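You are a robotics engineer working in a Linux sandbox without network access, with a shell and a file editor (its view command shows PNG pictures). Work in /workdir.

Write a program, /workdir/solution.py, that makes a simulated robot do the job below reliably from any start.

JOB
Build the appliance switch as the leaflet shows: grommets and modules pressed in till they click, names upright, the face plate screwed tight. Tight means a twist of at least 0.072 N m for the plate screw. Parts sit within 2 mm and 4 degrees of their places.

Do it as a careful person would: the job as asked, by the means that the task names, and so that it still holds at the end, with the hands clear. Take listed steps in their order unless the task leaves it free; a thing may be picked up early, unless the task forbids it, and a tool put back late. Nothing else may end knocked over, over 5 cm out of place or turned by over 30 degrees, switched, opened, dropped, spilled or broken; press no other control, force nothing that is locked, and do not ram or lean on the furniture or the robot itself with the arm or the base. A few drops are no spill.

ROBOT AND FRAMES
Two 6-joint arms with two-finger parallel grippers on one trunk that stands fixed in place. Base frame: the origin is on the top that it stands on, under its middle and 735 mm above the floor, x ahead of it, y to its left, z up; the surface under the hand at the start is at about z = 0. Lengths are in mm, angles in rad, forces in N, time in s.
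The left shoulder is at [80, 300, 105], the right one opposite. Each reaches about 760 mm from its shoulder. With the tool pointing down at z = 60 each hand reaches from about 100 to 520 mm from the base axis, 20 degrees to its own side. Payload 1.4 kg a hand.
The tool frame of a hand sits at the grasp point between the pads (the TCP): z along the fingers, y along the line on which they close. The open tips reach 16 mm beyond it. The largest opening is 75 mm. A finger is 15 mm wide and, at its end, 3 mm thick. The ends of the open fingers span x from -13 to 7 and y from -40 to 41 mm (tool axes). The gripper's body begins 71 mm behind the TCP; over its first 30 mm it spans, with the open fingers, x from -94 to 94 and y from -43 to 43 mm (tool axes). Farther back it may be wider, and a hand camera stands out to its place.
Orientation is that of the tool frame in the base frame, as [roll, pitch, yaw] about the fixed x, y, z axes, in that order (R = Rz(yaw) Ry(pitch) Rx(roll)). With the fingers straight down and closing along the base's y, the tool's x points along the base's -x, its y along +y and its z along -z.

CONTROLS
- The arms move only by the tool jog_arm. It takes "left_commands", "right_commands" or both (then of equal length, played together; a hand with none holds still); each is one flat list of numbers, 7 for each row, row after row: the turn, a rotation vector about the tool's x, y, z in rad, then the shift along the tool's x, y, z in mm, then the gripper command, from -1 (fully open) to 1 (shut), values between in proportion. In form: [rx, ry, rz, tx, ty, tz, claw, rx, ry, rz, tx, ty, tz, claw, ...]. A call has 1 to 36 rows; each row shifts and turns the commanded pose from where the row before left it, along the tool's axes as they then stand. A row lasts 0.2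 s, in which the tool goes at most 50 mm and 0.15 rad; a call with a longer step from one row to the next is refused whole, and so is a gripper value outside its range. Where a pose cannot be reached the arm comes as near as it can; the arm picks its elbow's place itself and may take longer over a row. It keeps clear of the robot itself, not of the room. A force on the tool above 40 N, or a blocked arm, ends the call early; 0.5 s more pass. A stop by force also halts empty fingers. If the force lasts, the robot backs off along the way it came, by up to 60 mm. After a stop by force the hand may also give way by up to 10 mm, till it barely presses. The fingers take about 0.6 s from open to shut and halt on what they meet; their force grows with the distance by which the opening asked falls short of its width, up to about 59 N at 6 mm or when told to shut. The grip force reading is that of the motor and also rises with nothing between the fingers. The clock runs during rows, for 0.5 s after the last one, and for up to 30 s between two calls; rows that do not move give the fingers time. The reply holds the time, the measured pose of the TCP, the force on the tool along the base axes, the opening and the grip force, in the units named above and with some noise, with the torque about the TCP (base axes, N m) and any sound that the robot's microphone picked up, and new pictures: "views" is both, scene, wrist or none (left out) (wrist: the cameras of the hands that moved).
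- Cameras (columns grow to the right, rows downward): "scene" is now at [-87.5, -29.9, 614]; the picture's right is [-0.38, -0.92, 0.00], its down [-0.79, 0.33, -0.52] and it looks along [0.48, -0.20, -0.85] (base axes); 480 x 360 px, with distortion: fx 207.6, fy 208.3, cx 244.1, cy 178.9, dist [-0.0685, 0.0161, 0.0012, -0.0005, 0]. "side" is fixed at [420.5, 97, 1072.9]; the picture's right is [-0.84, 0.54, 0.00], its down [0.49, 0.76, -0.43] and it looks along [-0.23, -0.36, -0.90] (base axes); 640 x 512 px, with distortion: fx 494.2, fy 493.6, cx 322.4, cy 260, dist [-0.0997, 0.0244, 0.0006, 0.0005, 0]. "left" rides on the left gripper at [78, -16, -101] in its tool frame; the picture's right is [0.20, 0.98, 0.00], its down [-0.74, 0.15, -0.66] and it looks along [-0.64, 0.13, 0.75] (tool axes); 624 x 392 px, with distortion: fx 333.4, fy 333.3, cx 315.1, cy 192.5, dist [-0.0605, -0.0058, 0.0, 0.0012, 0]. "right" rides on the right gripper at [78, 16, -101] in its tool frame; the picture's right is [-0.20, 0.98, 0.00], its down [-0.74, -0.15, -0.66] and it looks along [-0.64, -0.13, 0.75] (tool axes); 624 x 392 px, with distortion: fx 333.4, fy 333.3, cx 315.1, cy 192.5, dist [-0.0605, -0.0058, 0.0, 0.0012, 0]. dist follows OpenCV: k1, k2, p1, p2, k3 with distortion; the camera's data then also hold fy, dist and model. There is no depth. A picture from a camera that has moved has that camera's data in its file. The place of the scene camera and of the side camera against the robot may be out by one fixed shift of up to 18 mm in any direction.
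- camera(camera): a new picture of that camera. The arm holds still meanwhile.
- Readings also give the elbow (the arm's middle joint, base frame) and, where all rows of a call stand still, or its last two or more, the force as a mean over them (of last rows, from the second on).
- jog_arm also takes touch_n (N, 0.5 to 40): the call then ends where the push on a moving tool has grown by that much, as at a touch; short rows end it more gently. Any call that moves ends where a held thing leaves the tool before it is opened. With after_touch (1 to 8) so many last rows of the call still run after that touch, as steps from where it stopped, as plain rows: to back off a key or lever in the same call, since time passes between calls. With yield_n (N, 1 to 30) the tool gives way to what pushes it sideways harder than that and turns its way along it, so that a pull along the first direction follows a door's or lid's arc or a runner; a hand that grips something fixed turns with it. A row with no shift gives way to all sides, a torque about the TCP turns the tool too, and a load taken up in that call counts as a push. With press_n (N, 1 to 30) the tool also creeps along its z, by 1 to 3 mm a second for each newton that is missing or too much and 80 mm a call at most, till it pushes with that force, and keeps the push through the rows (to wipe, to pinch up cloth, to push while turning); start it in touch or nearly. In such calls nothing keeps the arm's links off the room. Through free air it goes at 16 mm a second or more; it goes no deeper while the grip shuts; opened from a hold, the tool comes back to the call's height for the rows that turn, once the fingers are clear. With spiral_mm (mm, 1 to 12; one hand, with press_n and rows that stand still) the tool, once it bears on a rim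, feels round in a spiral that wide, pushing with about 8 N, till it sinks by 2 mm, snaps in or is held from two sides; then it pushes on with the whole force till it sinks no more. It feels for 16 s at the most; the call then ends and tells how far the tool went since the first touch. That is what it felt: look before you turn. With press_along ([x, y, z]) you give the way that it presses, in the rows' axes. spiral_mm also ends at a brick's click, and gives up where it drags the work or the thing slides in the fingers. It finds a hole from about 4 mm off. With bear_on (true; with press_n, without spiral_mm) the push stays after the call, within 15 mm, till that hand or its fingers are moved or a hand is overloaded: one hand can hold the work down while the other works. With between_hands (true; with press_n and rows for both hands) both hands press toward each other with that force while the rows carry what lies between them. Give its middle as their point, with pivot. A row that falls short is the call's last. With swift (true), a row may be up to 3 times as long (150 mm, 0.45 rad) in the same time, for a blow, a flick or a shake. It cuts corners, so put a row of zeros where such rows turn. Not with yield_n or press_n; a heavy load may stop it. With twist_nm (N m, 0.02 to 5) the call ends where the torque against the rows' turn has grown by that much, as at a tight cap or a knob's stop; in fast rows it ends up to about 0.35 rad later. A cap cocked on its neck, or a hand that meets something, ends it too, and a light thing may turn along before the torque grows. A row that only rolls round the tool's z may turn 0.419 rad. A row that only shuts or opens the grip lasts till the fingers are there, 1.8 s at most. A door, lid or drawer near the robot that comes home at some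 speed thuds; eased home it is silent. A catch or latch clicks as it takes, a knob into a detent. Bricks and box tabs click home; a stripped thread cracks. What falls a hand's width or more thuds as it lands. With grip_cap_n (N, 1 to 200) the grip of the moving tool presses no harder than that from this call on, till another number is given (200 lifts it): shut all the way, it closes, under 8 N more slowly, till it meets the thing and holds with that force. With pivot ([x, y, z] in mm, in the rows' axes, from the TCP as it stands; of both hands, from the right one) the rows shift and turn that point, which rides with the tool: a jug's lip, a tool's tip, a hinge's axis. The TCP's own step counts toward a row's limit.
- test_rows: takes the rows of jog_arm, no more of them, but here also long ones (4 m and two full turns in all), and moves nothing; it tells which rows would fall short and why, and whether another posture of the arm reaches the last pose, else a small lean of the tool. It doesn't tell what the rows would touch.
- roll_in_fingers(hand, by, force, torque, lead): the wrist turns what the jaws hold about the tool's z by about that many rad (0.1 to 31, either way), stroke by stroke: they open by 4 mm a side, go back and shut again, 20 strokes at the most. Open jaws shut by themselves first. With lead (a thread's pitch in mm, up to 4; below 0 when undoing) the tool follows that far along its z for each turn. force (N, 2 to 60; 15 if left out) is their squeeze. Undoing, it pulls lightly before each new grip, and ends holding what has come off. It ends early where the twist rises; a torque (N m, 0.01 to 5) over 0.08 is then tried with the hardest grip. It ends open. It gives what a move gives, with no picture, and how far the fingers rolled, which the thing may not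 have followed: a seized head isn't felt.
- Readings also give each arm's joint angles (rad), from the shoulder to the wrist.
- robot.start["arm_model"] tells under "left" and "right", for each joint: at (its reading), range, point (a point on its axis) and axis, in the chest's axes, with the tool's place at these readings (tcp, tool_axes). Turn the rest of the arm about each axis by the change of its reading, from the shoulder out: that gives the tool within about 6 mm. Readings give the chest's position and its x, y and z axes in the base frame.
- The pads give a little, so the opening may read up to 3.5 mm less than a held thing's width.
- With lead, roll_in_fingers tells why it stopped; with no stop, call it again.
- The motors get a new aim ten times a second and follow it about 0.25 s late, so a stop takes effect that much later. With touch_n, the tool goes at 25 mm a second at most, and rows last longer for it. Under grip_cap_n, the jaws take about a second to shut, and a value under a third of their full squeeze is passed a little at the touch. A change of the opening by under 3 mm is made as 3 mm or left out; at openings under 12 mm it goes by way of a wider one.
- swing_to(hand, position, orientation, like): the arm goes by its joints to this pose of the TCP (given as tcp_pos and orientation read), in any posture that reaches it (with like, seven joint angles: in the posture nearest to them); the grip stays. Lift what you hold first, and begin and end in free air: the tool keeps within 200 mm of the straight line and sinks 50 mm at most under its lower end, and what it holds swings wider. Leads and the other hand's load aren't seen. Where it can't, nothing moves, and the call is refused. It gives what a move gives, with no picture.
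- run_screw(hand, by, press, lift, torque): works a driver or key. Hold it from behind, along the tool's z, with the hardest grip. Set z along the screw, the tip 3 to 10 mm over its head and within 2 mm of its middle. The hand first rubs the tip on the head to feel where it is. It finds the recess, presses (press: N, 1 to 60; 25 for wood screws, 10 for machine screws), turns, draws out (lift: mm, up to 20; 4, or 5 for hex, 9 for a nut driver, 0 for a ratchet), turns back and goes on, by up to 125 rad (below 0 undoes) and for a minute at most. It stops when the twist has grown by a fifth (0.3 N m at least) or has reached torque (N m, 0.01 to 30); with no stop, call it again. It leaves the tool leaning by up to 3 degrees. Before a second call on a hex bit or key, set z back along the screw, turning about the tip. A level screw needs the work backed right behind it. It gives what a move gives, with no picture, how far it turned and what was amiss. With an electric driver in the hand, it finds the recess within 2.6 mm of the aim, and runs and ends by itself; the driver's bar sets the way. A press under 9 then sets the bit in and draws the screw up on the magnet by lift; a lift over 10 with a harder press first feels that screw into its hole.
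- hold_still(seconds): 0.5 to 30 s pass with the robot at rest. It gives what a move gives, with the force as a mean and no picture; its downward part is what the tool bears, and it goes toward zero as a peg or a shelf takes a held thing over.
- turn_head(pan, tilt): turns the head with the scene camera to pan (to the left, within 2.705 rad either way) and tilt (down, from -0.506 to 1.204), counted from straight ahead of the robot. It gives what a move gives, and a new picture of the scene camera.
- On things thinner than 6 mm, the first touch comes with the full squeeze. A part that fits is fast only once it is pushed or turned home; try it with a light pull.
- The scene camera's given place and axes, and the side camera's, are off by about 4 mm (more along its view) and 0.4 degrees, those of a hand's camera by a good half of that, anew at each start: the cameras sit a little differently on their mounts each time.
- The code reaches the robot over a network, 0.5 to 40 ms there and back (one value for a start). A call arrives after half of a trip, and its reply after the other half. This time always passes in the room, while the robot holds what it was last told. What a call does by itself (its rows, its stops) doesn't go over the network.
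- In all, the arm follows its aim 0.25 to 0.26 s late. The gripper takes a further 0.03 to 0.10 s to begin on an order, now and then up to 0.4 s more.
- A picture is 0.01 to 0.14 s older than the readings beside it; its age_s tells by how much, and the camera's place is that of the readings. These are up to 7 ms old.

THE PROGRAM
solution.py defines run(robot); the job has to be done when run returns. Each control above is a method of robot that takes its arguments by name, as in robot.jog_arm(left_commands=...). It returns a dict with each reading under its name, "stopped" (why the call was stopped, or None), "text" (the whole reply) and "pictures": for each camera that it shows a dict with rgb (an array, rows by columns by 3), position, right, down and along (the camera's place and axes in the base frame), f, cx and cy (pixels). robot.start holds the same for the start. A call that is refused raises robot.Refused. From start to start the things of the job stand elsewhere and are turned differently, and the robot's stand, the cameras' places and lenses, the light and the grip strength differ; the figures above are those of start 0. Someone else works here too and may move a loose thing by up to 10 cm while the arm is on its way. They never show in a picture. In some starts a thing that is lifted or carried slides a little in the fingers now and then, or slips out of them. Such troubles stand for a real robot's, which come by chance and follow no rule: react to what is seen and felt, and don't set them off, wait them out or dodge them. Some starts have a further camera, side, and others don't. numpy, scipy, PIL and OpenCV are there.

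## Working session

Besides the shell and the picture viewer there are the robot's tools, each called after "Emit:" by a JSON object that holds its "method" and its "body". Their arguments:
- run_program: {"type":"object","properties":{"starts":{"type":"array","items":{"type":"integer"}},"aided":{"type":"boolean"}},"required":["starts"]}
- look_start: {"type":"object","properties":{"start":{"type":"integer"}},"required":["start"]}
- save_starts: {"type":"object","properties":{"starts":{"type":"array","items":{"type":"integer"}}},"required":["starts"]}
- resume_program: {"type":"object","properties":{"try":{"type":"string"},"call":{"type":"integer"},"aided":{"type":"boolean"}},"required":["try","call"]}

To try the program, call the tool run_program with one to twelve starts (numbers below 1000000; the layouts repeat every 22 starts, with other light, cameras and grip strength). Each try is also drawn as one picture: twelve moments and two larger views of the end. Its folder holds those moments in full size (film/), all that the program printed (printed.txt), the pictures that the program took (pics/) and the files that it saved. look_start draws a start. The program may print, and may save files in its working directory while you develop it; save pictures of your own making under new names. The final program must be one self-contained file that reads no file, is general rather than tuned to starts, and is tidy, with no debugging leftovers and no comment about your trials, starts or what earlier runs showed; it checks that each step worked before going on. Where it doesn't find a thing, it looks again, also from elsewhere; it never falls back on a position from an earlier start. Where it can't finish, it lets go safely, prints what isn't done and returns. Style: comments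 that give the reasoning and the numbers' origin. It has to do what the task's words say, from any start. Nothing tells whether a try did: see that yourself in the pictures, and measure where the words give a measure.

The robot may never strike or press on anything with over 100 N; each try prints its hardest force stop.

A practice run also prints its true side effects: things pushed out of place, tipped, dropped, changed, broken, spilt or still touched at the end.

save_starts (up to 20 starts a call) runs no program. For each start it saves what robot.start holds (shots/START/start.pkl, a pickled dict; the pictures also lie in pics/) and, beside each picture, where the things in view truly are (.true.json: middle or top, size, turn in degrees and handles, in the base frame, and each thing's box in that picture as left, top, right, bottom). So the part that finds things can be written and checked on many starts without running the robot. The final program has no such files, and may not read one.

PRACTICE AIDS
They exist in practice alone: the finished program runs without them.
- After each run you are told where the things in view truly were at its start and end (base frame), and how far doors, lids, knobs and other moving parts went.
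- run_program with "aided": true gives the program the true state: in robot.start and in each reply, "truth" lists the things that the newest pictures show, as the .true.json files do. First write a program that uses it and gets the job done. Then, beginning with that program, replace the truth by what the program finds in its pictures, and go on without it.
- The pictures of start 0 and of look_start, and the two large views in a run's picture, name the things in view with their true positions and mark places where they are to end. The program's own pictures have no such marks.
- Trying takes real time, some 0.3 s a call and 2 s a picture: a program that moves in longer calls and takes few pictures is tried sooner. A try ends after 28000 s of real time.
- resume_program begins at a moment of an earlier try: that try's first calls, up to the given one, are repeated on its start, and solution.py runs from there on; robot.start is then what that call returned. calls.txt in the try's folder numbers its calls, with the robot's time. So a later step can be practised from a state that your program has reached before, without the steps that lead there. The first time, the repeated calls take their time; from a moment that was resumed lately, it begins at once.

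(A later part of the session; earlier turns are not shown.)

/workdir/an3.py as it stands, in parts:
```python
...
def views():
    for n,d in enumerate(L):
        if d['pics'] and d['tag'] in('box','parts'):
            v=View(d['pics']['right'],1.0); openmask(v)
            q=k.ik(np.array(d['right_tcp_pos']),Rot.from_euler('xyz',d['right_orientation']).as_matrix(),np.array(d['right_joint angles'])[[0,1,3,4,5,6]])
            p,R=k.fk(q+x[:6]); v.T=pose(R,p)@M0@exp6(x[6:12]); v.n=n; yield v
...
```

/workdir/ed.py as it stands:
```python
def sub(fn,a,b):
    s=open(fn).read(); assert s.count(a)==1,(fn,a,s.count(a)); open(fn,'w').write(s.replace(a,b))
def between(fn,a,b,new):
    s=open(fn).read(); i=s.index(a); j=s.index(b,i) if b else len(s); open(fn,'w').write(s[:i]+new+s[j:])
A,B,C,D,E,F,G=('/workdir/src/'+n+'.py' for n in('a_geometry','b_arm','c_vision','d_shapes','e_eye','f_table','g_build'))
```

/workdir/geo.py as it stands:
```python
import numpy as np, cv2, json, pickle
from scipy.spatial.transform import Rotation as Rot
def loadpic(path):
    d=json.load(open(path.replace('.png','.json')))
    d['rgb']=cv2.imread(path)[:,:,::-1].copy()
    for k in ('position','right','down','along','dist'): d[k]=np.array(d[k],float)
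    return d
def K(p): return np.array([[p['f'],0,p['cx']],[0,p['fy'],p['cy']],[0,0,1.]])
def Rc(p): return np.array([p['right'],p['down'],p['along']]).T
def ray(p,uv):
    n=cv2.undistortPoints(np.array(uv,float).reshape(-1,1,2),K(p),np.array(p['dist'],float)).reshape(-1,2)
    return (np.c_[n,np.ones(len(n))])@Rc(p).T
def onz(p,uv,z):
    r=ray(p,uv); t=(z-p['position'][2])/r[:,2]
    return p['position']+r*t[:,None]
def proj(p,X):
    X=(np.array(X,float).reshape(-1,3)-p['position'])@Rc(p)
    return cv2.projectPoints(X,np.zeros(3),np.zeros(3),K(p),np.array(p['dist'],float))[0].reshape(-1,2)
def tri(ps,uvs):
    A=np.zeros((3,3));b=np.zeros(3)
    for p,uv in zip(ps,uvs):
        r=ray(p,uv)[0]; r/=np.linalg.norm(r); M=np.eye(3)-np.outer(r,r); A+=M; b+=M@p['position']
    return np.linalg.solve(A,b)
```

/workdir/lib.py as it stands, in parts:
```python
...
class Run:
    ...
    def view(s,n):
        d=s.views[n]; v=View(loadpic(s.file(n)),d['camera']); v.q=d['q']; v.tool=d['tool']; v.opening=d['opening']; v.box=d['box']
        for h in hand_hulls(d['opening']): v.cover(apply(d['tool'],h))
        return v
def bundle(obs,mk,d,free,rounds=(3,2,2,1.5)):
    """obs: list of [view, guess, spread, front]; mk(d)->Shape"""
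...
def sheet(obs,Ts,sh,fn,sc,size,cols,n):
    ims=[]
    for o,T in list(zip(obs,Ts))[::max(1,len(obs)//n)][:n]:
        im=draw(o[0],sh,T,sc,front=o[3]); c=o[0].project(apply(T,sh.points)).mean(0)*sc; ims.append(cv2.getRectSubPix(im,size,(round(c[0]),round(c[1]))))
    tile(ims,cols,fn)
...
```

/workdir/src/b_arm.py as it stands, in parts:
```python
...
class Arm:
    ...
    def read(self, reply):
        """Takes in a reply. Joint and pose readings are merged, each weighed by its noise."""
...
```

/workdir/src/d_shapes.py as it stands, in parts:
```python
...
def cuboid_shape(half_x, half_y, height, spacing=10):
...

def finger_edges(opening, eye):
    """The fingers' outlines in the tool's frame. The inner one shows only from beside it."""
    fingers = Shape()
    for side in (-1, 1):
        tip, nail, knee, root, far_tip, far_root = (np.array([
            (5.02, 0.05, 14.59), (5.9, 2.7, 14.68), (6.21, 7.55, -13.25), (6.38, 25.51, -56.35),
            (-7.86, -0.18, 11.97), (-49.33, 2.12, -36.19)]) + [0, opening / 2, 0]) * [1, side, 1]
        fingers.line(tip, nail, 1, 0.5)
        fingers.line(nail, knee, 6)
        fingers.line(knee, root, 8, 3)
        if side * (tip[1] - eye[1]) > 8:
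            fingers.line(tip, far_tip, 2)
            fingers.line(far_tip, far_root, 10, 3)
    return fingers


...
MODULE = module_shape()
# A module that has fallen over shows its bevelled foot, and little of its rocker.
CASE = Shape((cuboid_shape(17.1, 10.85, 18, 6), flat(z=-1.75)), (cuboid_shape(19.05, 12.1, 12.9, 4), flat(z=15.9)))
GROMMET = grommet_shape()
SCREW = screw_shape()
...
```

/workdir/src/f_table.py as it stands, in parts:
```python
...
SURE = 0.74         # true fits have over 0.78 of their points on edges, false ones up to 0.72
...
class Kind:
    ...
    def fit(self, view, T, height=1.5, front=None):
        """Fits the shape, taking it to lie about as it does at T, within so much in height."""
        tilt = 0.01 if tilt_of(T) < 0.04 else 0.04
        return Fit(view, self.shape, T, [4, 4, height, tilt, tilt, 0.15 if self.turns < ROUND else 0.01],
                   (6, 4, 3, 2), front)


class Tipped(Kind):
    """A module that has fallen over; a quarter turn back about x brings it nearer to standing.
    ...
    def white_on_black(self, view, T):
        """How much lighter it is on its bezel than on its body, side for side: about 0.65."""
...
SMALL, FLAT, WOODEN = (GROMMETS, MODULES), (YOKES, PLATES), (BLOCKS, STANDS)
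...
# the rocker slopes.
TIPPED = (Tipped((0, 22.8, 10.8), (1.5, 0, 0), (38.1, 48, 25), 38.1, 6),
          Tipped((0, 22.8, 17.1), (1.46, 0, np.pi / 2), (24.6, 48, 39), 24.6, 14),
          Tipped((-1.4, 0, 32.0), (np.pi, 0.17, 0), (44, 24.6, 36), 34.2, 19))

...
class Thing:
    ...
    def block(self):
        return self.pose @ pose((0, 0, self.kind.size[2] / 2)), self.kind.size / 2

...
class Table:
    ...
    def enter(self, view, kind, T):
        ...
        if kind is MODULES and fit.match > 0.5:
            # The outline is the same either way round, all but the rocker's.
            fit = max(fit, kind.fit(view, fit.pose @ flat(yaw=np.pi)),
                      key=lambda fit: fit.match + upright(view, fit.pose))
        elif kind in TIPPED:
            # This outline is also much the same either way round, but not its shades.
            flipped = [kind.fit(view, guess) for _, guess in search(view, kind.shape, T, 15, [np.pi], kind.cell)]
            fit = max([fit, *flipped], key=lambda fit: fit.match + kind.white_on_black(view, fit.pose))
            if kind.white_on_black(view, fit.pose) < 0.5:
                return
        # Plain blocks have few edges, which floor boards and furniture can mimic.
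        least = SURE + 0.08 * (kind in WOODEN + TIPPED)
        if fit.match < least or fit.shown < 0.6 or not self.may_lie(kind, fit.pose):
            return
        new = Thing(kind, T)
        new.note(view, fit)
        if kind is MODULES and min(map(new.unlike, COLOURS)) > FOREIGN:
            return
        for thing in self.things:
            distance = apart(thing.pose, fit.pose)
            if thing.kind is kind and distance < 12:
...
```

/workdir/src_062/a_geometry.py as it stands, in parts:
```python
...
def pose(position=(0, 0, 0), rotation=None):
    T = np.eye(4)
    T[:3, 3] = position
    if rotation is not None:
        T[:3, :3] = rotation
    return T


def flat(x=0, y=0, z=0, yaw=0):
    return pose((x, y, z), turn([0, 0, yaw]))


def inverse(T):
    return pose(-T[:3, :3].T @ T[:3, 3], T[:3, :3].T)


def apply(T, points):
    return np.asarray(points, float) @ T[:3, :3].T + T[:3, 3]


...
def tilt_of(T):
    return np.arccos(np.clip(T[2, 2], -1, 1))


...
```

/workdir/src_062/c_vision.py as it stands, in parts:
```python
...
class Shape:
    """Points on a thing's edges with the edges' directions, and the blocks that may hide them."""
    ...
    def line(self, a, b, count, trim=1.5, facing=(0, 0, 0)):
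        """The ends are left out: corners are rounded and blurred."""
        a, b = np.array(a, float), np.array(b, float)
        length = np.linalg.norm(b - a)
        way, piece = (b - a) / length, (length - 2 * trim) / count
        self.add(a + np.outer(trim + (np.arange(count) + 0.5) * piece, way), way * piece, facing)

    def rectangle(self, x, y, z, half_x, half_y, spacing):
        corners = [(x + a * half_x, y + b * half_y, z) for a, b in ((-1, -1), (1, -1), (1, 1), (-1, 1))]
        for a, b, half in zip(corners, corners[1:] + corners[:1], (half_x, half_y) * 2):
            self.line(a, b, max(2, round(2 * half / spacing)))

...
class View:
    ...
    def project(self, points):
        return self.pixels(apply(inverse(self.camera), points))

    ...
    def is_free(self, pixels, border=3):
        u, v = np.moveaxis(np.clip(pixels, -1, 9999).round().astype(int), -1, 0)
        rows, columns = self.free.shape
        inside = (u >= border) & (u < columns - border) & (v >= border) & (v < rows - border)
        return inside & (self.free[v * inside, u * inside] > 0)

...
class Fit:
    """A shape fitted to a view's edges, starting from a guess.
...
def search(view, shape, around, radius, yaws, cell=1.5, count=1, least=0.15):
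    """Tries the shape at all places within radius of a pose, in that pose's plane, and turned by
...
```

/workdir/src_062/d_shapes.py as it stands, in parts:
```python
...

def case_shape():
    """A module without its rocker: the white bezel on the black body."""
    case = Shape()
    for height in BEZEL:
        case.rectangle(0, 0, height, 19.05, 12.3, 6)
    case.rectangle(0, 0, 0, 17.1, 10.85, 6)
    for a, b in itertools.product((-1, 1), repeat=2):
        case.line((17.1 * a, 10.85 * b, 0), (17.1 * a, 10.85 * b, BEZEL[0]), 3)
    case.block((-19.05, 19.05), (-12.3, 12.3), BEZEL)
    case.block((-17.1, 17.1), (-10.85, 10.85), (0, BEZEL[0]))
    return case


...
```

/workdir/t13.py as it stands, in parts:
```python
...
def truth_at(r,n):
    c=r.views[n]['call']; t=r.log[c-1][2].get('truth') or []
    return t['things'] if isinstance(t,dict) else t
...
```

View /workdir/v/a.png

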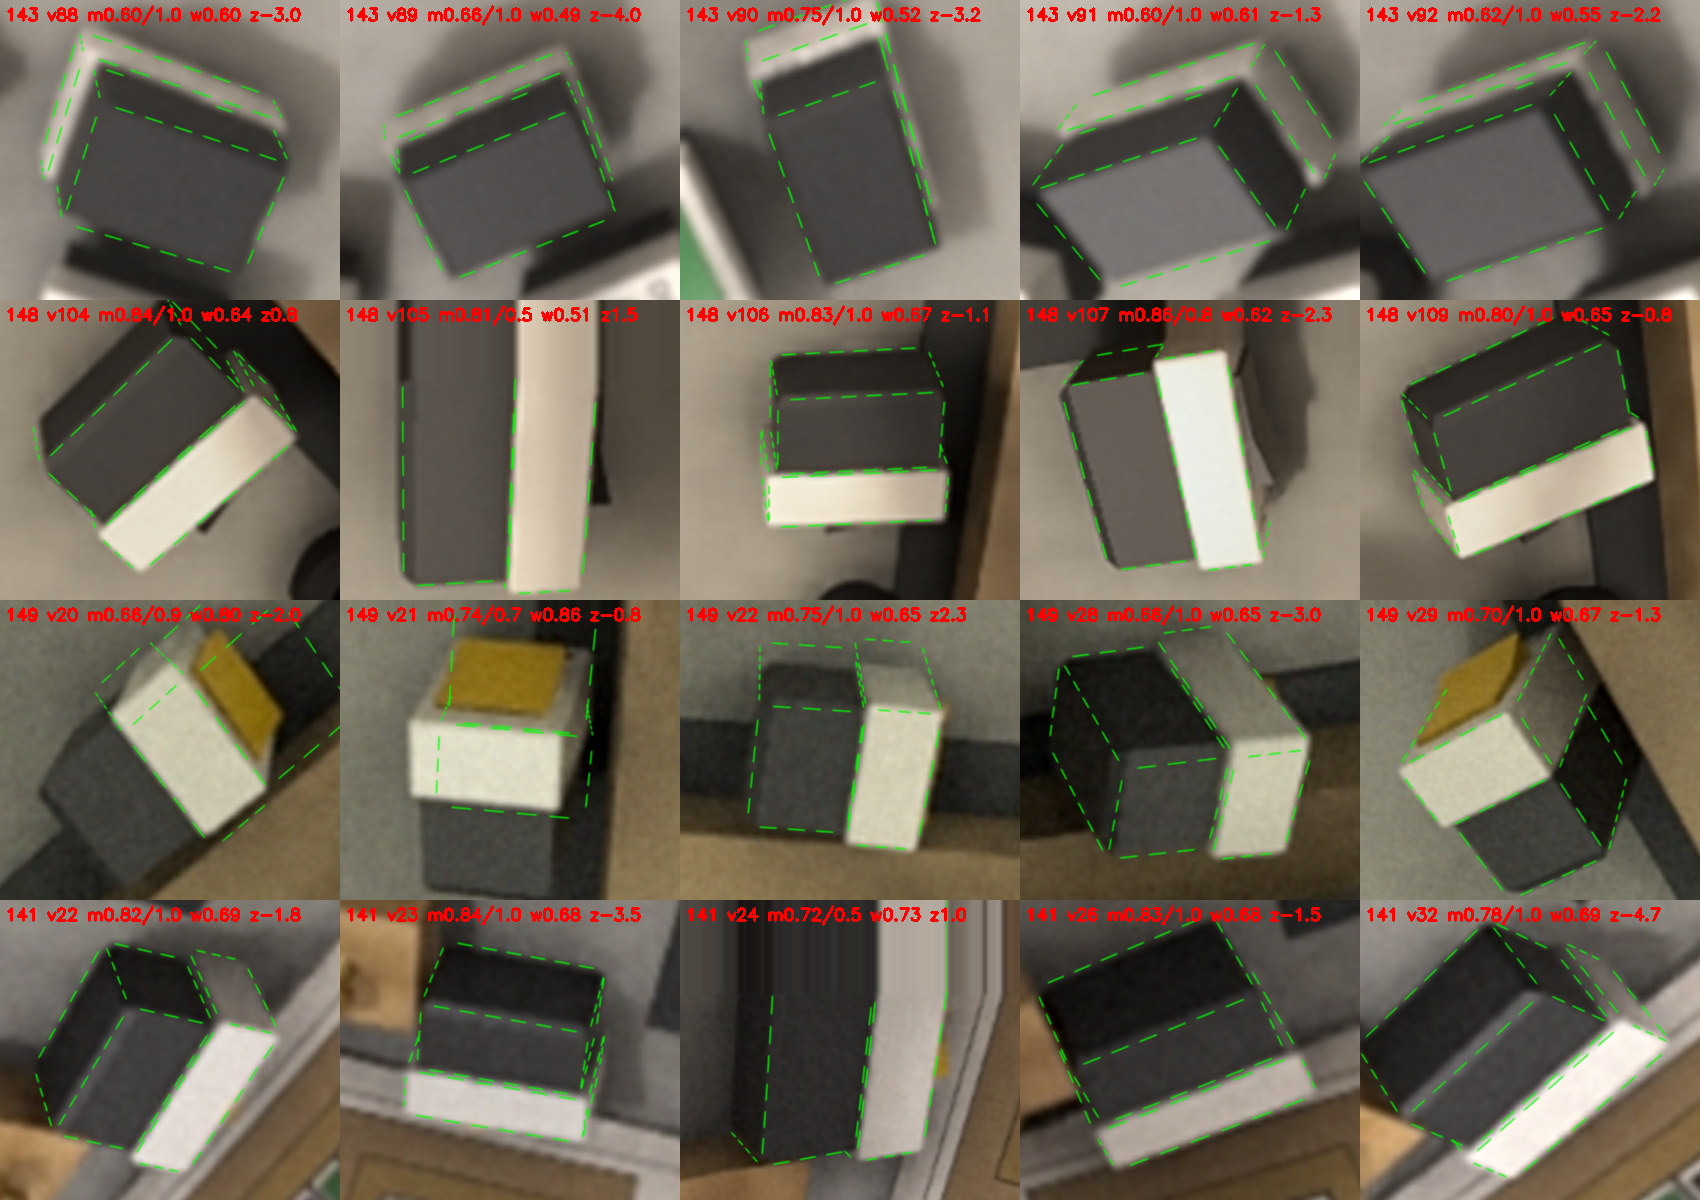

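```bash
cd /workdir && ls -t ex*.py | head -2; cat ex12.py; cat runs/060_start*/printed.txt | head -70; cat > t127.py <<'E'
from lib import *
from t13 import truth_at
from multiprocessing import Pool
def mk(d):
    s=Shape()
    for h in (d['lo'],d['hi']): s.rectangle(0,0,h,d['bx'],d['by'],6)
    s.rectangle(0,0,d['f'],d['fx'],d['fy'],6); s.rectangle(0,0,d['lo']-.05,d['cx'],d['cy'],6)
    for a,b in itertools.product((-1,1),repeat=2):
        s.line((d['cx']*a,d['cy']*b,0),(d['cx']*a,d['cy']*b,d['lo']),3)
        s.line((d['bx']*a,d['by']*b,d['lo']),(d['bx']*a,d['by']*b,d['hi']),3,1)
    s.block((-d['bx'],d['bx']),(-d['by'],d['by']),(d['lo'],d['hi'])); s.block((-d['cx'],d['cx']),(-d['cy'],d['cy']),(1,d['lo'])); s.block((-d['fx'],d['fx']),(-d['fy'],d['fy']),(d['f'],1.5))
    return s
def job(d):
  r=Run(d); obs=[]; last=None
  for n in range(18,len(r.views)):
    tt=[x for x in truth_at(r,n) if 'module' in x['name'] and (x['tilt'],x['centre'][2]) in ((86,12),(83,19),(171,16))]
    for x in tt:
        ki={12:0,19:1,16:2}[x['centre'][2]]; k=TIPPED[ki]; c=apply(r.views[n]['box']@inverse(flat(355,-295)),x['centre']); dist=np.linalg.norm(c-r.views[n]['camera'][:3,3])
        if dist>(200 if ki==0 else 300) or (ki==0 and n%2): continue
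        v=r.view(n)
        if not v.is_free(v.project(c)[None],25)[0]: continue
        G=[T for j in range(4) for _,T in search(v,k.shape,flat(*c[:2],0,np.radians(x['yaw'])+j*np.pi/2),22,[0],k.cell,1,0)]
        f=max((Fit(v,k.shape,T,[4,4,2,.03,.03,.1]) for T in G),key=lambda f:f.match+(k.white_on_black(v,f.pose)>.3))
        if f.match>.55 and f.shown>.7: obs.append([v,f.pose@k.module,np.array([3,3,3,.06,.06,.06]),None,ki,d[-3:],n,f.match])
  return obs
if __name__=='__main__':
  with Pool(2) as p: obs=sum(p.map(job,sorted(glob.glob('runs/063_start*'))),[])
  obs=[o for i,o in enumerate(obs) if o[4] or i%2]; print(len(obs))
  d0=dict(lo=16.1,hi=28.6,bx=19.05,by=12.1,cx=17.1,cy=10.85,f=-1.55,fx=17.1,fy=10.85)
  d,Ts=bundle(obs,mk,{**d0,'fx':16.3,'fy':10.1},['lo','by','cx','cy','f','fx','fy'],(4,3,2,2,1.5))
  sheet(obs,Ts,mk(d),'v/a.png',3,(360,340),5,15)
  for o,T in zip(obs,Ts):
    f=Fit(o[0],mk(d),T,[3,3,3,.06,.06,.06]); print(o[4:7],round(o[7],2),round(f.match,2),f.pose[2])
E
time python t127.py
```

```text
ex12.py
ex11.py

def run(robot):
    arm=Arm(robot,'right'); arm.anchor(); arm.ask(16)
    Z=[]; _s=arm.send
    def send(a,**k):
        z=arm.tool[2,3]; _s(a,**k)
        if len(a)==2 and arm.tool[2,3]<z-0.5: Z[-1].append(round(arm.tool[2,3]-100,1)); H.append(z-100)
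    arm.send=send
    for y in(-235,-355):
        def over(yaw,h): return hand_at(355,y,100+h,yaw)
        arm.travel(over(0,20),120); ok=0; Z.clear(); H=[]
        for k in range(18):
            arm.anchor()
            arm.move(at_height(arm.tool,109),over(1.5,9),over(1.3,7),over(1.3,4.1))
            Z.append([]); ok+=arm.land(100.2,101.1)
            arm.move(over(-1.3,0.7),learn=False)
        A=np.concatenate(Z)
        print(ok,'trials',len(A),'first %.1f sd %.1f'%(np.mean([z[0] for z in Z]),np.std([z[0] for z in Z])),'later %.1f sd %.2f'%(np.mean(sum([z[1:] for z in Z],[])),np.std(sum([z[1:] for z in Z],[]))),'lowest',np.sort(A)[:6].tolist(),'from %.1f sd %.1f'%(np.mean(H),np.std(H)))
top yoke: test drop
bottom yoke: test drop
face plate: test drop
face plate: test drop
face plate: it is not home yet
Traceback (most recent call last):
  File "solution.py", line 1930, in run
    try: _run(Rec(robot))
         ~~~~^^^^^^^^^^^^
  File "solution.py", line 1886, in run
    jobs[0][1]()
    ~~~~~~~~~~^^
  File "solution.py", line 1374, in fit_part
    self.persist(step, advance)
    ~~~~~~~~~~~~^^^^^^^^^^^^^^^
  File "solution.py", line 2047, in persist2
    try: persist(s,step,adv,5)
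         ~~~~~~~^^^^^^^^^^^^^^
  File "solution.py", line 1999, in persist
    pickle.dump(STATES,open('states.pkl','wb')); note('==',title,'call',s.arm.robot.n+RESUME.get('call',0)); tries_cap=(3,) if RESUME else a; _persist(s,step,adv,*tries_cap,**k)
                                                                                                                                              ~~~~~~~~^^^^^^^^^^^^^^^^^^^^^^^^^^^
  File "solution.py", line 1346, in persist
    if advance():
       ~~~~~~~^^
  File "solution.py", line 1365, in advance
    self.insert()
    ~~~~~~~~~~~^^
  File "solution.py", line 1941, in g
    try: r=f(s,*a,**k)
           ~^^^^^^^^^^
  File "solution.py", line 1740, in insert
    entry = self.line_up()
  File "solution.py", line 1941, in g
    try: r=f(s,*a,**k)
           ~^^^^^^^^^^
  File "solution.py", line 1673, in line_up
    self.carry_over(step.seat)
    ~~~~~~~~~~~~~~~^^^^^^^^^^^
  File "solution.py", line 2038, in carry_over
    if st.kind is PLATES and QUICK: note('RECOVERED'); s.put_back(); raise KeyboardInterrupt
                                                                     ^^^^^^^^^^^^^^^^^^^^^^^
KeyboardInterrupt

During handling of the above exception, another exception occurred:

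Traceback (most recent call last):
  File "solution.py", line 2053, in run
    try: _run2(robot)
         ~~~~~^^^^^^^
  File "solution.py", line 1932, in run
    finally: pickle.dump(dict(log=LOG,views=VIEWS,moves=MOVES,real=(T0,time.time()),start={k:v for k,v in robot.start.items() if k!='pictures'}),open('log.pkl','wb'))
             ~~~~~~~~~~~^^^^^^^^^^^^^^^^^^^^^^^^^^^^^^^^^^^^^^^^^^^^^^^^^^^^^^^^^^^^^^^^^^^^^^^^^^^^^^^^^^^^^^^^^^^^^^^^^^^^^^^^^^^^^^^^^^^^^^^^^^^^^^^^^^^^^^^^^^^^^^
_pickle.PicklingError: Can't pickle <class '<run_path>.Shape'>: import of module '<run_path>' failed
top yoke: test drop
bottom yoke: test drop
bottom yoke: the fingers shut to 0.0 mm, which is no yoke
bottom yoke: the fingers shut to 50.6 mm, which is no yoke
bottom yoke: the fingers shut to 50.6 mm, which is no yoke
bottom yoke: the fingers shut to 50.6 mm, which is no yoke
given up bottom yoke
face plate: test drop
face plate: test drop
Traceback (most recent call last):
  File "solution.py", line 1930, in run
    try: _run(Rec(robot))
"""
Traceback (most recent call last):
  File "/workdir/t127.py", line 16, in job
    tt=[x for x in truth_at(r,n) if 'module' in x['name'] and (x['tilt'],x['centre'][2]) in ((86,12),(83,19),(171,16))]
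                   ~~~~~~~~^^^^^
  File "/workdir/t13.py", line 4, in truth_at
    c=r.views[n]['call']; t=r.log[c-1][2].get('truth') or []
                            ~~~~~^^^^^
IndexError: list index out of range
"""

The above exception was the direct cause of the following exception:

Traceback (most recent call last):
  File "/workdir/t127.py", line 27, in <module>
    with Pool(2) as p: obs=sum(p.map(job,sorted(glob.glob('runs/063_start*'))),[])
                               ~~~~~^^^^^^^^^^^^^^^^^^^^^^^^^^^^^^^^^^^^^^^^^^
IndexError: list index out of range

real	0m5.517s
user	0m8.931s
sys	0m0.471s
```

View /workdir/v/a.png

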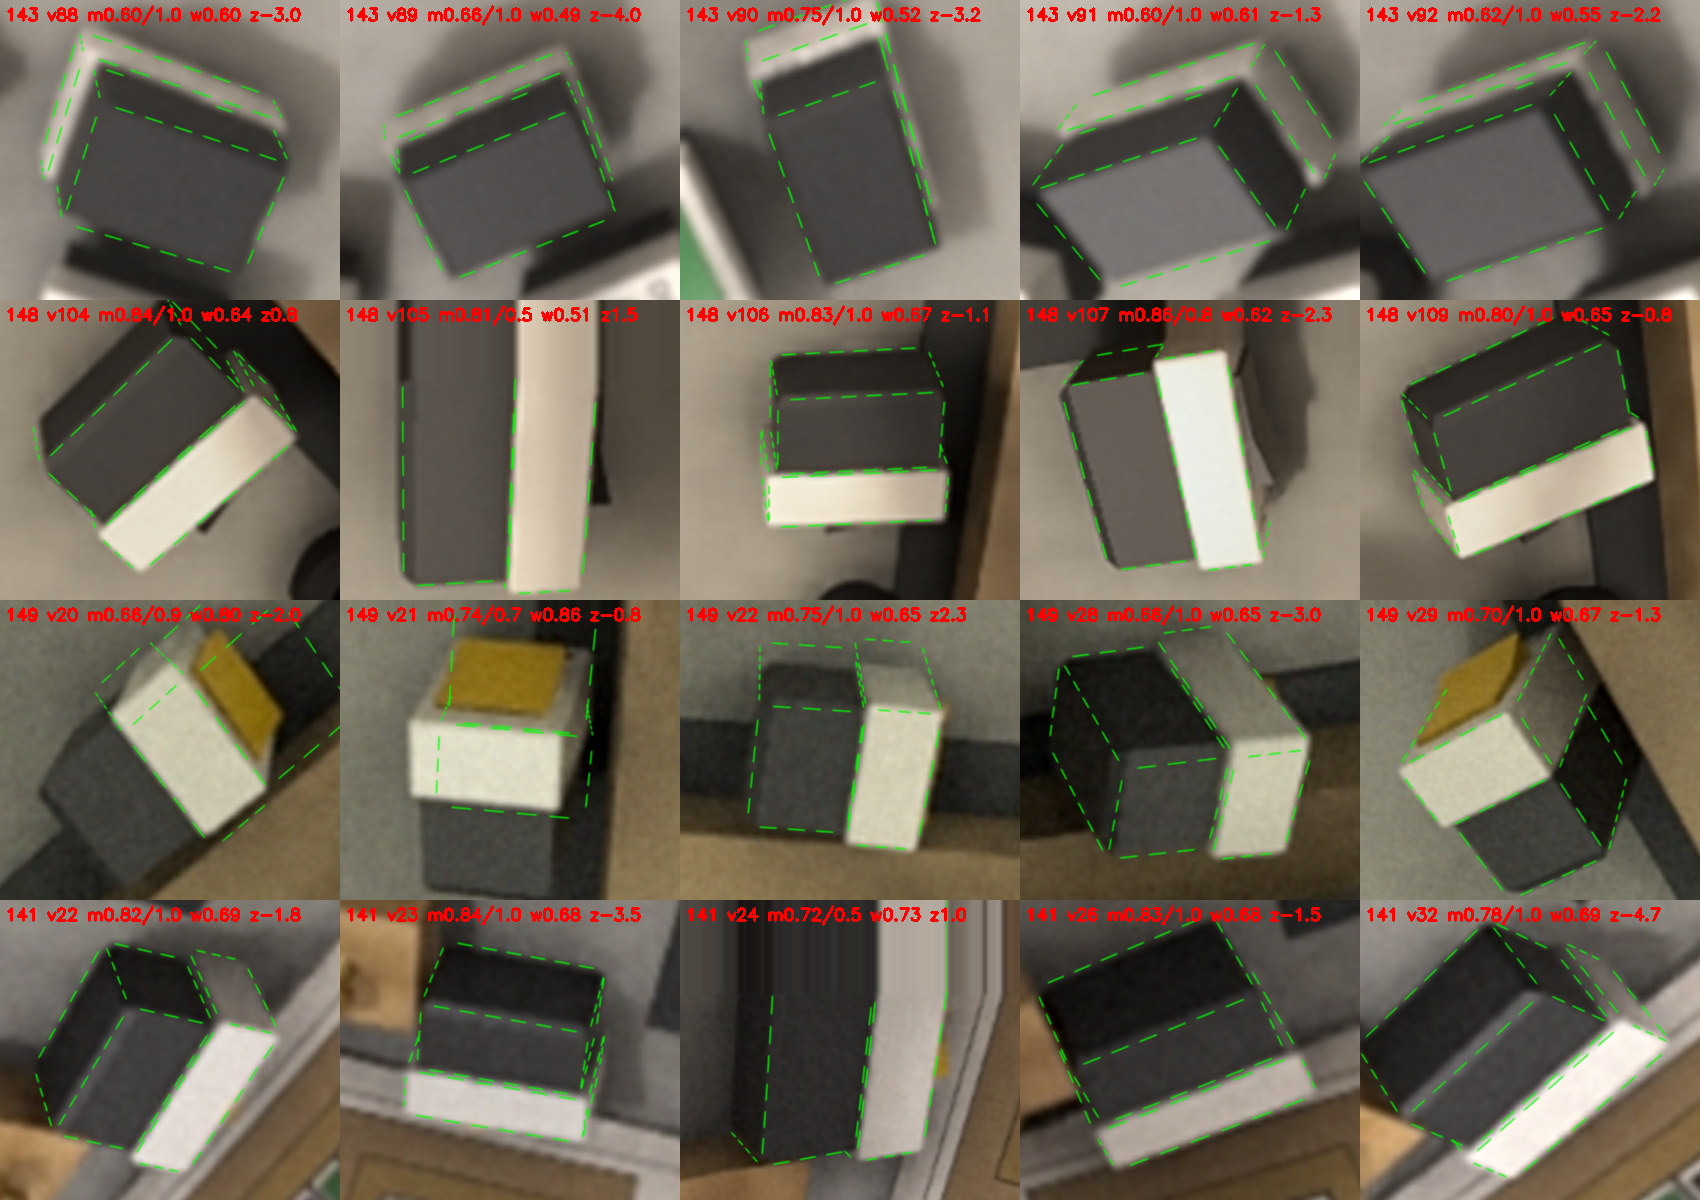

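```bash
cd /workdir && python - <<'E'
from ed import *
sub('/workdir/t13.py',"c=r.views[n]['call']; t=r.log[c-1][2].get('truth') or []","t=[x for x in r.log if x[0]=='camera'][r.views[n]['k']-1][2].get('truth') or []")
E
time python t127.py; grep -l "test_rows" *.py | head -20
```

```text
79
{'lo': 16.18, 'by': 12.01, 'cx': 17.1, 'cy': 11.14, 'f': -1.63, 'fx': 16.89, 'fy': 10.12} median miss 0.2
[0, '140', 28] 0.91 0.9 [-0.    1.    0.07 11.48]
[0, '140', 38] 0.64 0.7 [-0.01  1.    0.07 11.05]
[0, '140', 46] 0.88 0.89 [-0.01  1.    0.01 14.68]
[0, '140', 72] 0.85 0.92 [-0.01  1.    0.06 11.66]
[0, '140', 122] 0.89 0.94 [-0.    1.    0.07 10.53]
[0, '141', 48] 0.8 0.81 [0.   0.99 0.11 9.48]
[0, '141', 84] 0.87 0.93 [-0.01  1.    0.09 10.01]
[1, '141', 106] 0.86 0.82 [ 1.   -0.01  0.09 15.42]
[1, '141', 107] 0.96 0.86 [ 0.99 -0.02  0.13 15.9 ]
[1, '141', 108] 0.75 0.67 [ 1.    0.03  0.04 21.6 ]
[1, '141', 109] 0.75 0.91 [ 0.99 -0.01  0.12 15.72]
[1, '141', 110] 0.94 0.92 [ 0.99 -0.01  0.12 16.15]
[1, '141', 111] 0.75 0.84 [ 1.   -0.    0.09 16.47]
[1, '141', 114] 0.77 0.74 [ 0.99 -0.    0.15 17.17]
[1, '141', 115] 0.79 0.83 [ 0.99 -0.    0.15 15.53]
[1, '141', 116] 1.0 0.92 [ 0.99 -0.01  0.13 17.02]
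[0, '141', 142] 0.82 0.93 [-0.01  1.    0.09 10.93]
[0, '141', 154] 0.86 0.98 [-0.02  1.    0.08  9.42]
[0, '141', 166] 0.96 0.98 [0.02 1.   0.07 9.49]
[0, '141', 178] 0.93 0.93 [0.02 1.   0.07 9.71]
[0, '141', 190] 0.87 0.91 [0.01 1.   0.07 9.88]
[0, '143', 26] 0.95 0.85 [ 0.01  1.    0.08 12.81]
[0, '143', 28] 0.97 0.94 [-0.07  1.    0.02  7.89]
[0, '143', 38] 0.75 0.79 [ 0.01  1.    0.07 11.51]
[0, '143', 48] 0.78 0.84 [ 0.01  1.    0.05 11.9 ]
[0, '143', 58] 0.94 0.97 [-0.01  1.    0.03 13.77]
[0, '143', 70] 0.89 0.88 [-0.01  1.    0.07 14.61]
[2, '143', 88] 0.63 0.76 [ 0.16  0.02 -0.99 29.46]
[2, '143', 89] 0.62 0.8 [ 0.17  0.01 -0.99 30.87]
[2, '143', 90] 0.76 0.73 [ 0.12 -0.07 -0.99 27.37]
[2, '143', 91] 0.65 0.79 [ 0.11  0.02 -0.99 28.57]
[2, '143', 92] 0.7 0.8 [ 0.11  0.02 -0.99 30.08]
[2, '143', 96] 0.81 0.67 [ 0.22 -0.05 -0.97 30.14]
[2, '143', 98] 0.7 0.79 [ 0.12  0.03 -0.99 30.29]
[2, '143', 99] 0.77 0.85 [ 0.15  0.02 -0.99 30.66]
[2, '143', 106] 0.62 0.71 [ 0.11 -0.01 -0.99 33.39]
[2, '143', 107] 0.77 0.79 [ 0.14  0.02 -0.99 29.21]
[2, '143', 108] 0.77 0.66 [ 0.12 -0.06 -0.99 27.9 ]
[2, '143', 109] 0.62 0.77 [ 0.11  0.02 -0.99 28.82]
[2, '143', 110] 0.75 0.79 [ 0.11  0.03 -0.99 29.19]
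[2, '143', 116] 0.73 0.75 [ 0.12  0.03 -0.99 30.68]
[2, '143', 117] 0.77 0.78 [ 0.15  0.02 -0.99 31.17]
[2, '143', 124] 0.64 0.71 [ 0.1  -0.02 -0.99 34.61]
[2, '143', 125] 0.66 0.76 [ 0.18  0.02 -0.98 30.48]
[2, '143', 126] 0.76 0.69 [ 0.12 -0.06 -0.99 28.2 ]
[2, '143', 127] 0.64 0.82 [-0.11 -0.02 -0.99 28.56]
[2, '143', 128] 0.7 0.77 [ 0.11  0.02 -0.99 29.55]
[2, '143', 134] 0.73 0.77 [ 0.13  0.02 -0.99 30.8 ]
[2, '143', 135] 0.75 0.76 [ 0.14  0.02 -0.99 30.98]
[1, '144', 20] 0.8 0.82 [ 0.99  0.01  0.14 16.24]
[1, '144', 23] 0.94 0.9 [ 0.99  0.    0.14 20.12]
[1, '144', 24] 0.88 0.86 [ 1.    0.01  0.08 19.89]
[1, '144', 25] 0.68 0.73 [ 0.98  0.03  0.17 15.99]
[1, '144', 27] 0.89 0.96 [ 0.99  0.02  0.11 18.04]
[1, '144', 28] 0.85 0.84 [ 0.99  0.01  0.13 15.64]
[1, '144', 29] 0.91 0.84 [ 0.99  0.03  0.13 19.57]
[1, '144', 30] 0.85 0.98 [ 1.   -0.    0.1  19.08]
[1, '144', 31] 0.83 0.82 [ 0.99  0.01  0.11 18.59]
[1, '144', 32] 0.83 0.88 [ 0.99  0.01  0.1  18.48]
[1, '144', 33] 0.88 0.96 [ 0.99  0.03  0.1  18.3 ]
[1, '144', 34] 0.85 0.92 [ 1.    0.02  0.07 18.56]
[0, '144', 88] 0.94 0.98 [ 0.    1.    0.03 14.46]
[0, '144', 116] 0.96 1.0 [-0.01  1.    0.04 13.4 ]
[2, '145', 20] 0.83 0.92 [ 0.14 -0.02 -0.99 31.  ]
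[2, '145', 27] 0.79 0.82 [ 0.2  -0.01 -0.98 32.17]
[2, '145', 28] 0.82 0.9 [-0.07 -0.   -1.   27.03]
[2, '145', 30] 0.93 0.85 [ 0.12 -0.01 -0.99 33.5 ]
[2, '145', 31] 0.92 0.86 [ 0.13 -0.01 -0.99 32.9 ]
[2, '145', 32] 0.64 0.82 [ 0.12 -0.01 -0.99 32.97]
[2, '145', 33] 0.95 0.88 [ 0.12 -0.01 -0.99 32.91]
[2, '145', 34] 0.9 0.8 [ 0.12 -0.01 -0.99 32.15]
[2, '145', 35] 0.89 0.85 [ 0.12 -0.   -0.99 33.5 ]
[0, '145', 70] 0.91 0.91 [-0.06  1.    0.04 12.27]
[0, '145', 74] 0.83 0.9 [-0.05  1.    0.04 13.1 ]
[0, '148', 28] 0.9 0.84 [0.   0.99 0.12 9.73]
[0, '148', 38] 0.9 0.91 [ 0.    1.    0.03 14.7 ]
[0, '148', 42] 0.89 0.97 [ 0.01  1.    0.07 13.24]
[0, '148', 84] 0.78 0.94 [ 0.01  1.    0.06 11.11]
[0, '148', 88] 0.8 0.89 [-0.    1.    0.08 12.29]
ex11.py
final_061.py
solution.py
t68.py
real	0m7.945s
user	0m11.470s
sys	0m0.765s
```

View /workdir/v/a.png

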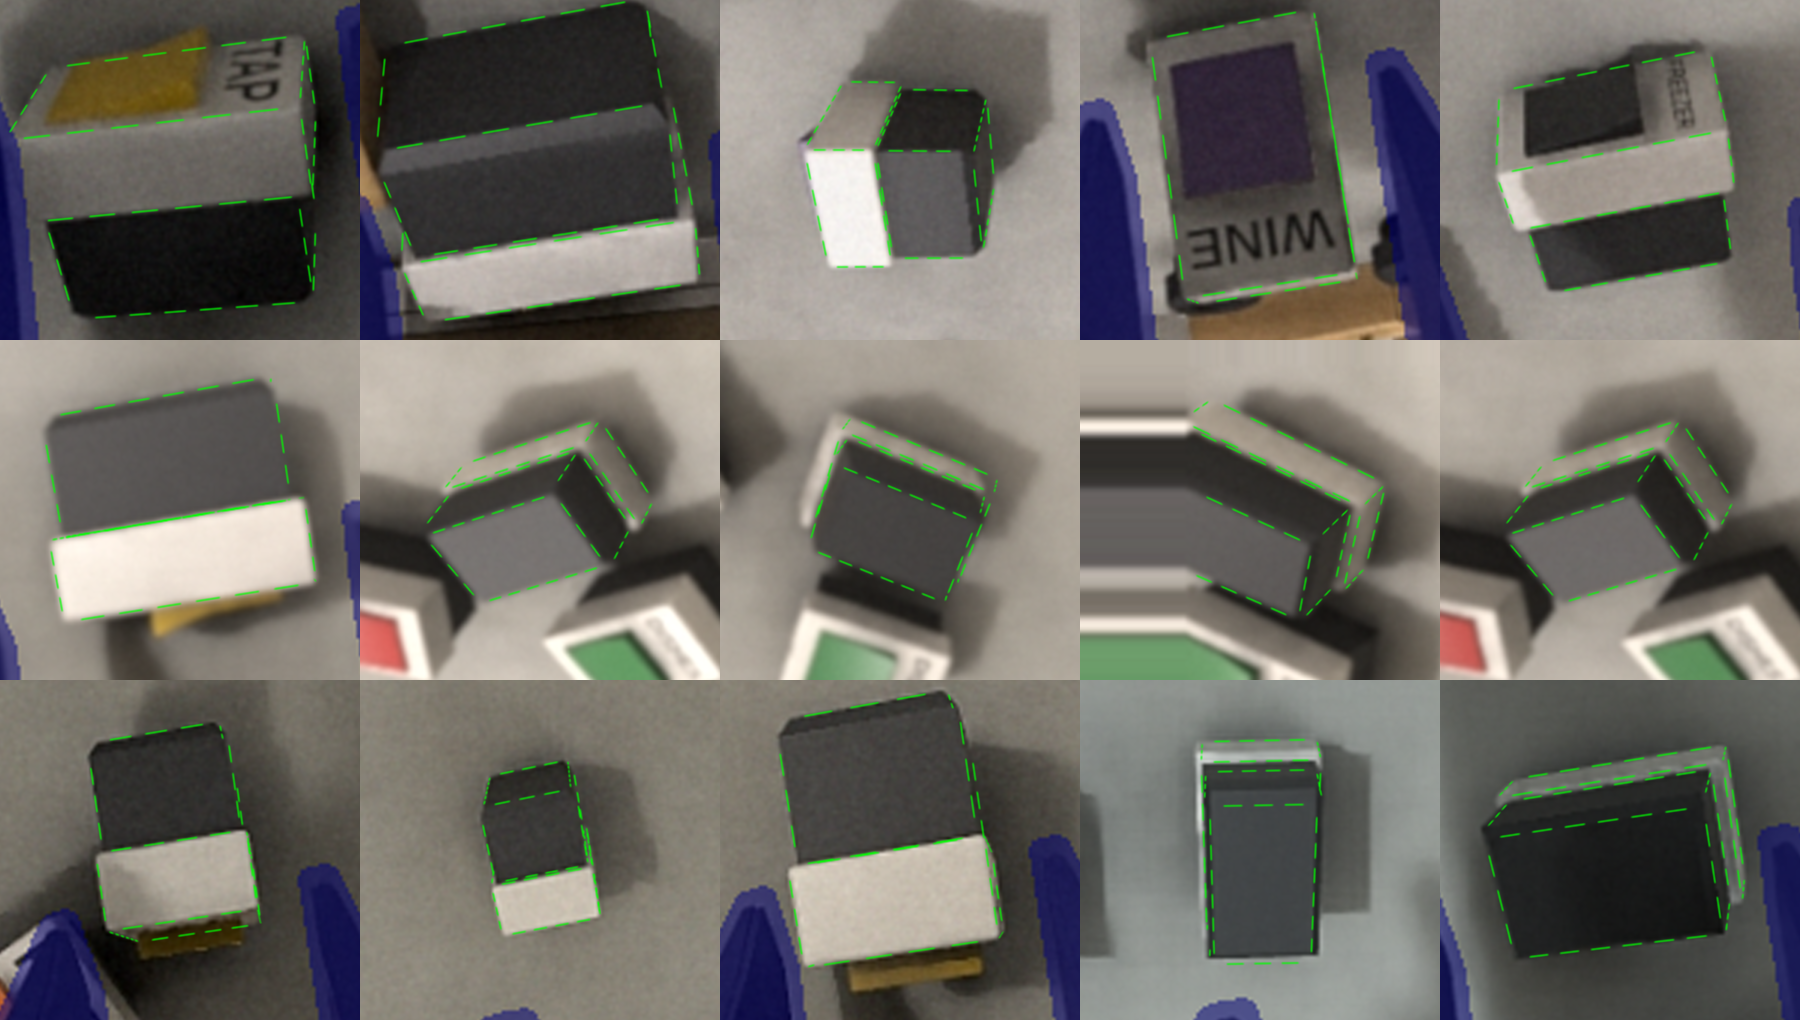

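```bash
cd /workdir && python - <<'E'
from ed import *
between(D,'# A module that has fallen over shows','GROMMET = grommet','CASE = case_shape()\n')
sub(D,'''def finger_edges(''','''def case_shape():
    """A module that has fallen over: it shows its bevelled foot, and little of its rocker."""
    case = Shape((cuboid_shape(19.05, 12, 12.8, 4), flat(z=16)))
    for half_x, half_y, edge, zs in ((16.9, 10.1, -1.6, (-1.6, 1.5)), (17.1, 11.1, 16, (1, 16))):
        case.rectangle(0, 0, edge, half_x, half_y, 6)
        case.block((-half_x, half_x), (-half_y, half_y), zs)
    for x, y in itertools.product((-17.1, 17.1), (-11.1, 11.1)):
        case.line((x, y, 0), (x, y, 16), 3)
    return case


def finger_edges(''')
sub(F,"tilt = 0.01 if tilt_of(T) < 0.04 else 0.04","tilt = 0.01 if tilt_of(T) < 0.04 and self not in TIPPED else 0.04")
sub(F,"Tipped((0, 22.8, 10.8), (1.5, 0, 0)","Tipped((0, 22.8, 11.0), (1.5, 0, 0)")
sub(F,"Tipped((-1.4, 0, 32.0), (np.pi, 0.17, 0), (44, 24.6, 36), 34.2, 19))","Tipped((-1.4, 0, 31.0), (np.pi, 0.14, 0), (44, 24.6, 36), 36.5, 19))")
sub(F,'''        least = SURE + 0.08 * (kind in WOODEN + TIPPED)
''','''        least = SURE + 0.08 * (kind in WOODEN) + 0.03 * (kind in TIPPED)
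''')
sub(F,"fit.pose) < 0.5:","fit.pose) < 0.45:")
E
cat ex11.py; grep -l "cant" runs/04[0-9]*/printed.txt runs/05[0-9]*/printed.txt | head; python - <<'E'
import re
s=open('/workdir/t125.py').read()
s=s[:s.index("if __name__")]+'''if __name__=='__main__':
    J=[]
    for d in sorted(glob.glob('runs/063_start*')):
        ns=sorted({int(l.split()[1][1:]) for l in open(d+'/notes.txt') if '   scan ' in l}); ns=ns[::3]
        if ns: J+=[(d,ns[:len(ns)//2+1]),(d,ns[len(ns)//2:])]
    with Pool(2) as p: L=sum(p.map(job,J,1),[])
    open('o1.txt','w').write('\\n'.join(L))
'''
open('/workdir/t128.py','w').write(s)
E
time python t128.py; cut -c15-170 o1.txt
```

```text
def run(robot):
    import pickle
    arm=Arm(robot,'right'); arm.anchor()
    arm.travel(hand_at(260,-340,110,-0.3))
    out=[]; first=True
    for op in (52,):
      arm.grip(op)
      for bearing in (-0.3,-1.1):
        for z in (37,60,110):
            for yaw in np.radians([-110,-90,-70,-45,-20,0,30,60,90]):
                for lean,cant in ((0,0),(0,0.16),(0,-0.16),(-0.2,0),(0.2,0)):
                    if z!=37 and (lean or cant): continue
                    if bearing<-1 and (cant or lean): continue
                    rs=list(np.arange(200,50,-5))
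                    P=[arm.chain.forward(arm.aim)[0]]+[hand_at(*(arm.axis+r*heading(bearing)),z,bearing+yaw,lean)@pose(rotation=turn([cant,0,0])) for r in rs]
                    rows=[to_step(inverse(a)@b) for a,b in zip(P,P[1:])]
                    nums=[float(v) for s in rows for v in (*s[3:],*s[:3],arm.claw)]
                    try: rep=robot.test_rows(right_commands=nums)
                    except robot.Refused as e: rep={'text':'REF '+str(e)}
                    if first: print(rep); first=False
                    out.append((bearing,z,yaw,lean,cant,rs,{k:v for k,v in rep.items() if k!='pictures'}))
    pickle.dump((out,robot.start['arm_model']),open('probe.pkl','wb'))
140 23 [] [(2, 0.79, 14, 0)] 1.5s
140 30 [[79.0, -498.0, 12.0]] [(1, 0.94, 3, 86)] 1.6s
140 63 [[432.0, -459.0, 12.0]] [(1, 0.86, 3, 86)] 1.7s
140 107 [[370.0, -446.0, 12.0]] [(1, 1.0, 1, 86)] 1.6s
140 110 [[370.0, -446.0, 12.0]] [(1, 0.85, 3, 86)] 1.5s
140 120 [[246.0, -458.0, 12.0]] [(1, 0.97, 2, 86)] 1.7s
141 24 [[475.0, -437.0, 12.0]] [] 1.7s
141 42 [[475.0, -437.0, 12.0]] [] 1.7s
141 51 [[65.0, -535.0, 12.0]] [(1, 0.96, 4, 86)] 1.7s
141 78 [[349.0, -497.0, 12.0]] [(1, 0.79, 2, 86)] 1.8s
141 81 [[349.0, -497.0, 12.0]] [(1, 1.0, 4, 86)] 1.7s
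141 88 [[127.0, -602.0, 12.0]] [(1, 1.0, 6, 86)] 1.7s
141 106 [[281.0, -446.0, 19.0]] [(2, 0.81, 2, 83)] 1.7s
141 109 [[281.0, -446.0, 19.0]] [(2, 0.89, 3, 83)] 1.6s
141 133 [[370.0, -430.0, 12.0]] [(1, 0.91, 3, 86)] 1.6s
141 148 [[311.0, -470.0, 12.0]] [(1, 0.82, 2, 86)] 1.7s
141 151 [[311.0, -470.0, 12.0]] [(1, 0.82, 3, 86)] 1.7s
141 158 [[279.0, -459.0, 12.0]] [(1, 0.96, 3, 86)] 1.7s
141 161 [[279.0, -459.0, 12.0]] [(1, 0.97, 2, 86)] 1.6s
141 171 [[280.0, -459.0, 12.0]] [(1, 0.88, 5, 86)] 1.6s
141 174 [[280.0, -459.0, 12.0]] [(1, 0.94, 4, 86)] 1.6s
141 184 [[279.0, -459.0, 12.0]] [(1, 0.88, 2, 86)] 1.6s
141 187 [[279.0, -459.0, 12.0]] [(1, 0.88, 2, 86)] 1.7s
143 21 [[306.0, -476.0, 12.0]] [(1, 0.87, 1, 86)] 1.6s
143 24 [[306.0, -476.0, 12.0]] [] 1.7s
143 32 [[278.0, -527.0, 12.0], [73.0, -496.0, 12.0], [257.0, -449.0, 12.0]] [(1, 0.82, 2, 86), (1, 0.92, 3, 86)] 1.6s
143 35 [[278.0, -527.0, 12.0]] [(1, 0.88, 3, 86)] 1.6s
143 42 [[73.0, -604.0, 12.0]] [(1, 0.91, 3, 86), (1, 0.9, 2, 86)] 1.6s
143 45 [[278.0, -527.0, 12.0], [73.0, -604.0, 12.0]] [(1, 0.77, 4, 86)] 1.6s
143 52 [[73.0, -496.0, 12.0], [73.0, -604.0, 12.0]] [(1, 0.98, 4, 86), (1, 0.92, 2, 86)] 1.5s
143 55 [[73.0, -604.0, 12.0]] [] 1.4s
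143 62 [[73.0, -604.0, 12.0]] [(1, 0.84, 6, 86)] 1.6s
143 65 [[73.0, -604.0, 12.0]] [] 1.6s
143 90 [[208.0, -481.0, 16.0]] [(3, 0.8, 5, 171)] 1.6s
143 96 [[208.0, -481.0, 16.0]] [] 1.5s
143 96 [[208.0, -481.0, 16.0]] [] 1.7s
143 99 [[208.0, -481.0, 16.0]] [(3, 0.82, 3, 171)] 1.7s
143 108 [[208.0, -481.0, 16.0]] [] 1.6s
143 114 [[208.0, -481.0, 16.0]] [] 1.6s
143 117 [[208.0, -481.0, 16.0]] [] 1.7s
143 126 [[208.0, -481.0, 16.0]] [] 1.5s
143 132 [[208.0, -481.0, 16.0]] [] 1.7s
143 135 [[208.0, -481.0, 16.0]] [(3, 0.78, 3, 171)] 1.6s
144 20 [[158.0, -510.0, 19.0]] [(2, 0.82, 4, 83)] 1.6s
144 27 [[188.0, -456.0, 19.0]] [(2, 0.95, 3, 83)] 1.7s
144 50 [[146.0, -479.0, 12.0]] [(1, 0.81, 4, 86)] 1.7s
144 56 [[146.0, -479.0, 12.0]] [(1, 0.86, 3, 86)] 1.8s
144 106 [[184.0, -535.0, 12.0]] [(2, 0.84, 9, 86)] 1.7s
144 109 [[184.0, -535.0, 12.0]] [(1, 0.81, 10, 86)] 1.6s
144 112 [[184.0, -535.0, 12.0]] [(1, 0.97, 4, 86)] 1.7s
145 20 [[143.0, -487.0, 16.0]] [(3, 0.77, 5, 171)] 1.7s
145 23 [[143.0, -487.0, 16.0]] [] 1.7s
145 29 [[143.0, -487.0, 16.0]] [(3, 0.89, 5, 171)] 1.7s
145 39 [[40.0, -609.0, 12.0]] [(1, 1.0, 6, 86)] 1.6s
145 64 [[278.0, -483.0, 12.0]] [(1, 0.9, 3, 86)] 1.6s
145 91 [[256.0, -451.0, 12.0]] [(1, 0.93, 3, 86)] 1.6s
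145 94 [[256.0, -451.0, 12.0]] [(1, 0.98, 4, 86)] 1.6s
145 119 [[334.0, -492.0, 24.0]] [] 1.6s
145 119 [[334.0, -492.0, 24.0]] [] 1.7s
145 125 [[334.0, -492.0, 24.0]] [] 1.6s
145 137 [[334.0, -492.0, 24.0]] [] 1.8s
145 143 [[334.0, -492.0, 24.0]] [] 1.7s
145 155 [[334.0, -492.0, 24.0]] [] 1.7s
145 161 [[334.0, -492.0, 24.0]] [] 1.7s
147 21 [[376.0, -315.0, 34.0]] [] 1.9s
147 36 [[376.0, -315.0, 34.0]] [] 1.9s
147 39 [[376.0, -315.0, 34.0]] [] 1.8s
147 54 [[376.0, -315.0, 34.0]] [] 1.9s
147 57 [[376.0, -315.0, 34.0]] [] 1.8s
147 72 [[376.0, -315.0, 34.0]] [] 1.7s
148 23 [[405.0, -483.0, 12.0]] [(1, 0.91, 2, 86), (2, 0.83, 17, 0)] 1.8s
148 35 [[74.0, -605.0, 12.0]] [(1, 0.84, 3, 86)] 1.7s
148 47 [] [(2, 0.77, 18, 0)] 1.8s
148 58 [[73.0, -493.0, 12.0]] [(1, 1.0, 4, 86)] 1.7s
148 76 [[275.0, -446.0, 12.0]] [(1, 1.0, 1, 86)] 1.7s
148 76 [[275.0, -446.0, 12.0]] [(1, 1.0, 1, 86)] 1.7s
148 79 [[275.0, -446.0, 12.0]] [(1, 0.96, 2, 86)] 1.7s
148 106 [[344.0, -426.0, 13.0]] [(1, 0.96, 1, 86)] 1.7s
148 109 [[344.0, -426.0, 13.0]] [(1, 0.88, 2, 86)] 1.7s
148 113 [[344.0, -426.0, 13.0]] [(1, 0.93, 3, 86)] 1.7s
149 20 [[236.0, -355.0, 20.0]] [(2, 0.91, 1, 83)] 1.7s
149 29 [[236.0, -355.0, 20.0]] [] 1.7s
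149 43 [[236.0, -355.0, 20.0]] [(2, 0.83, 2, 83)] 1.8s
real	2m50.673s
user	5m32.499s
sys	0m2.716s
```

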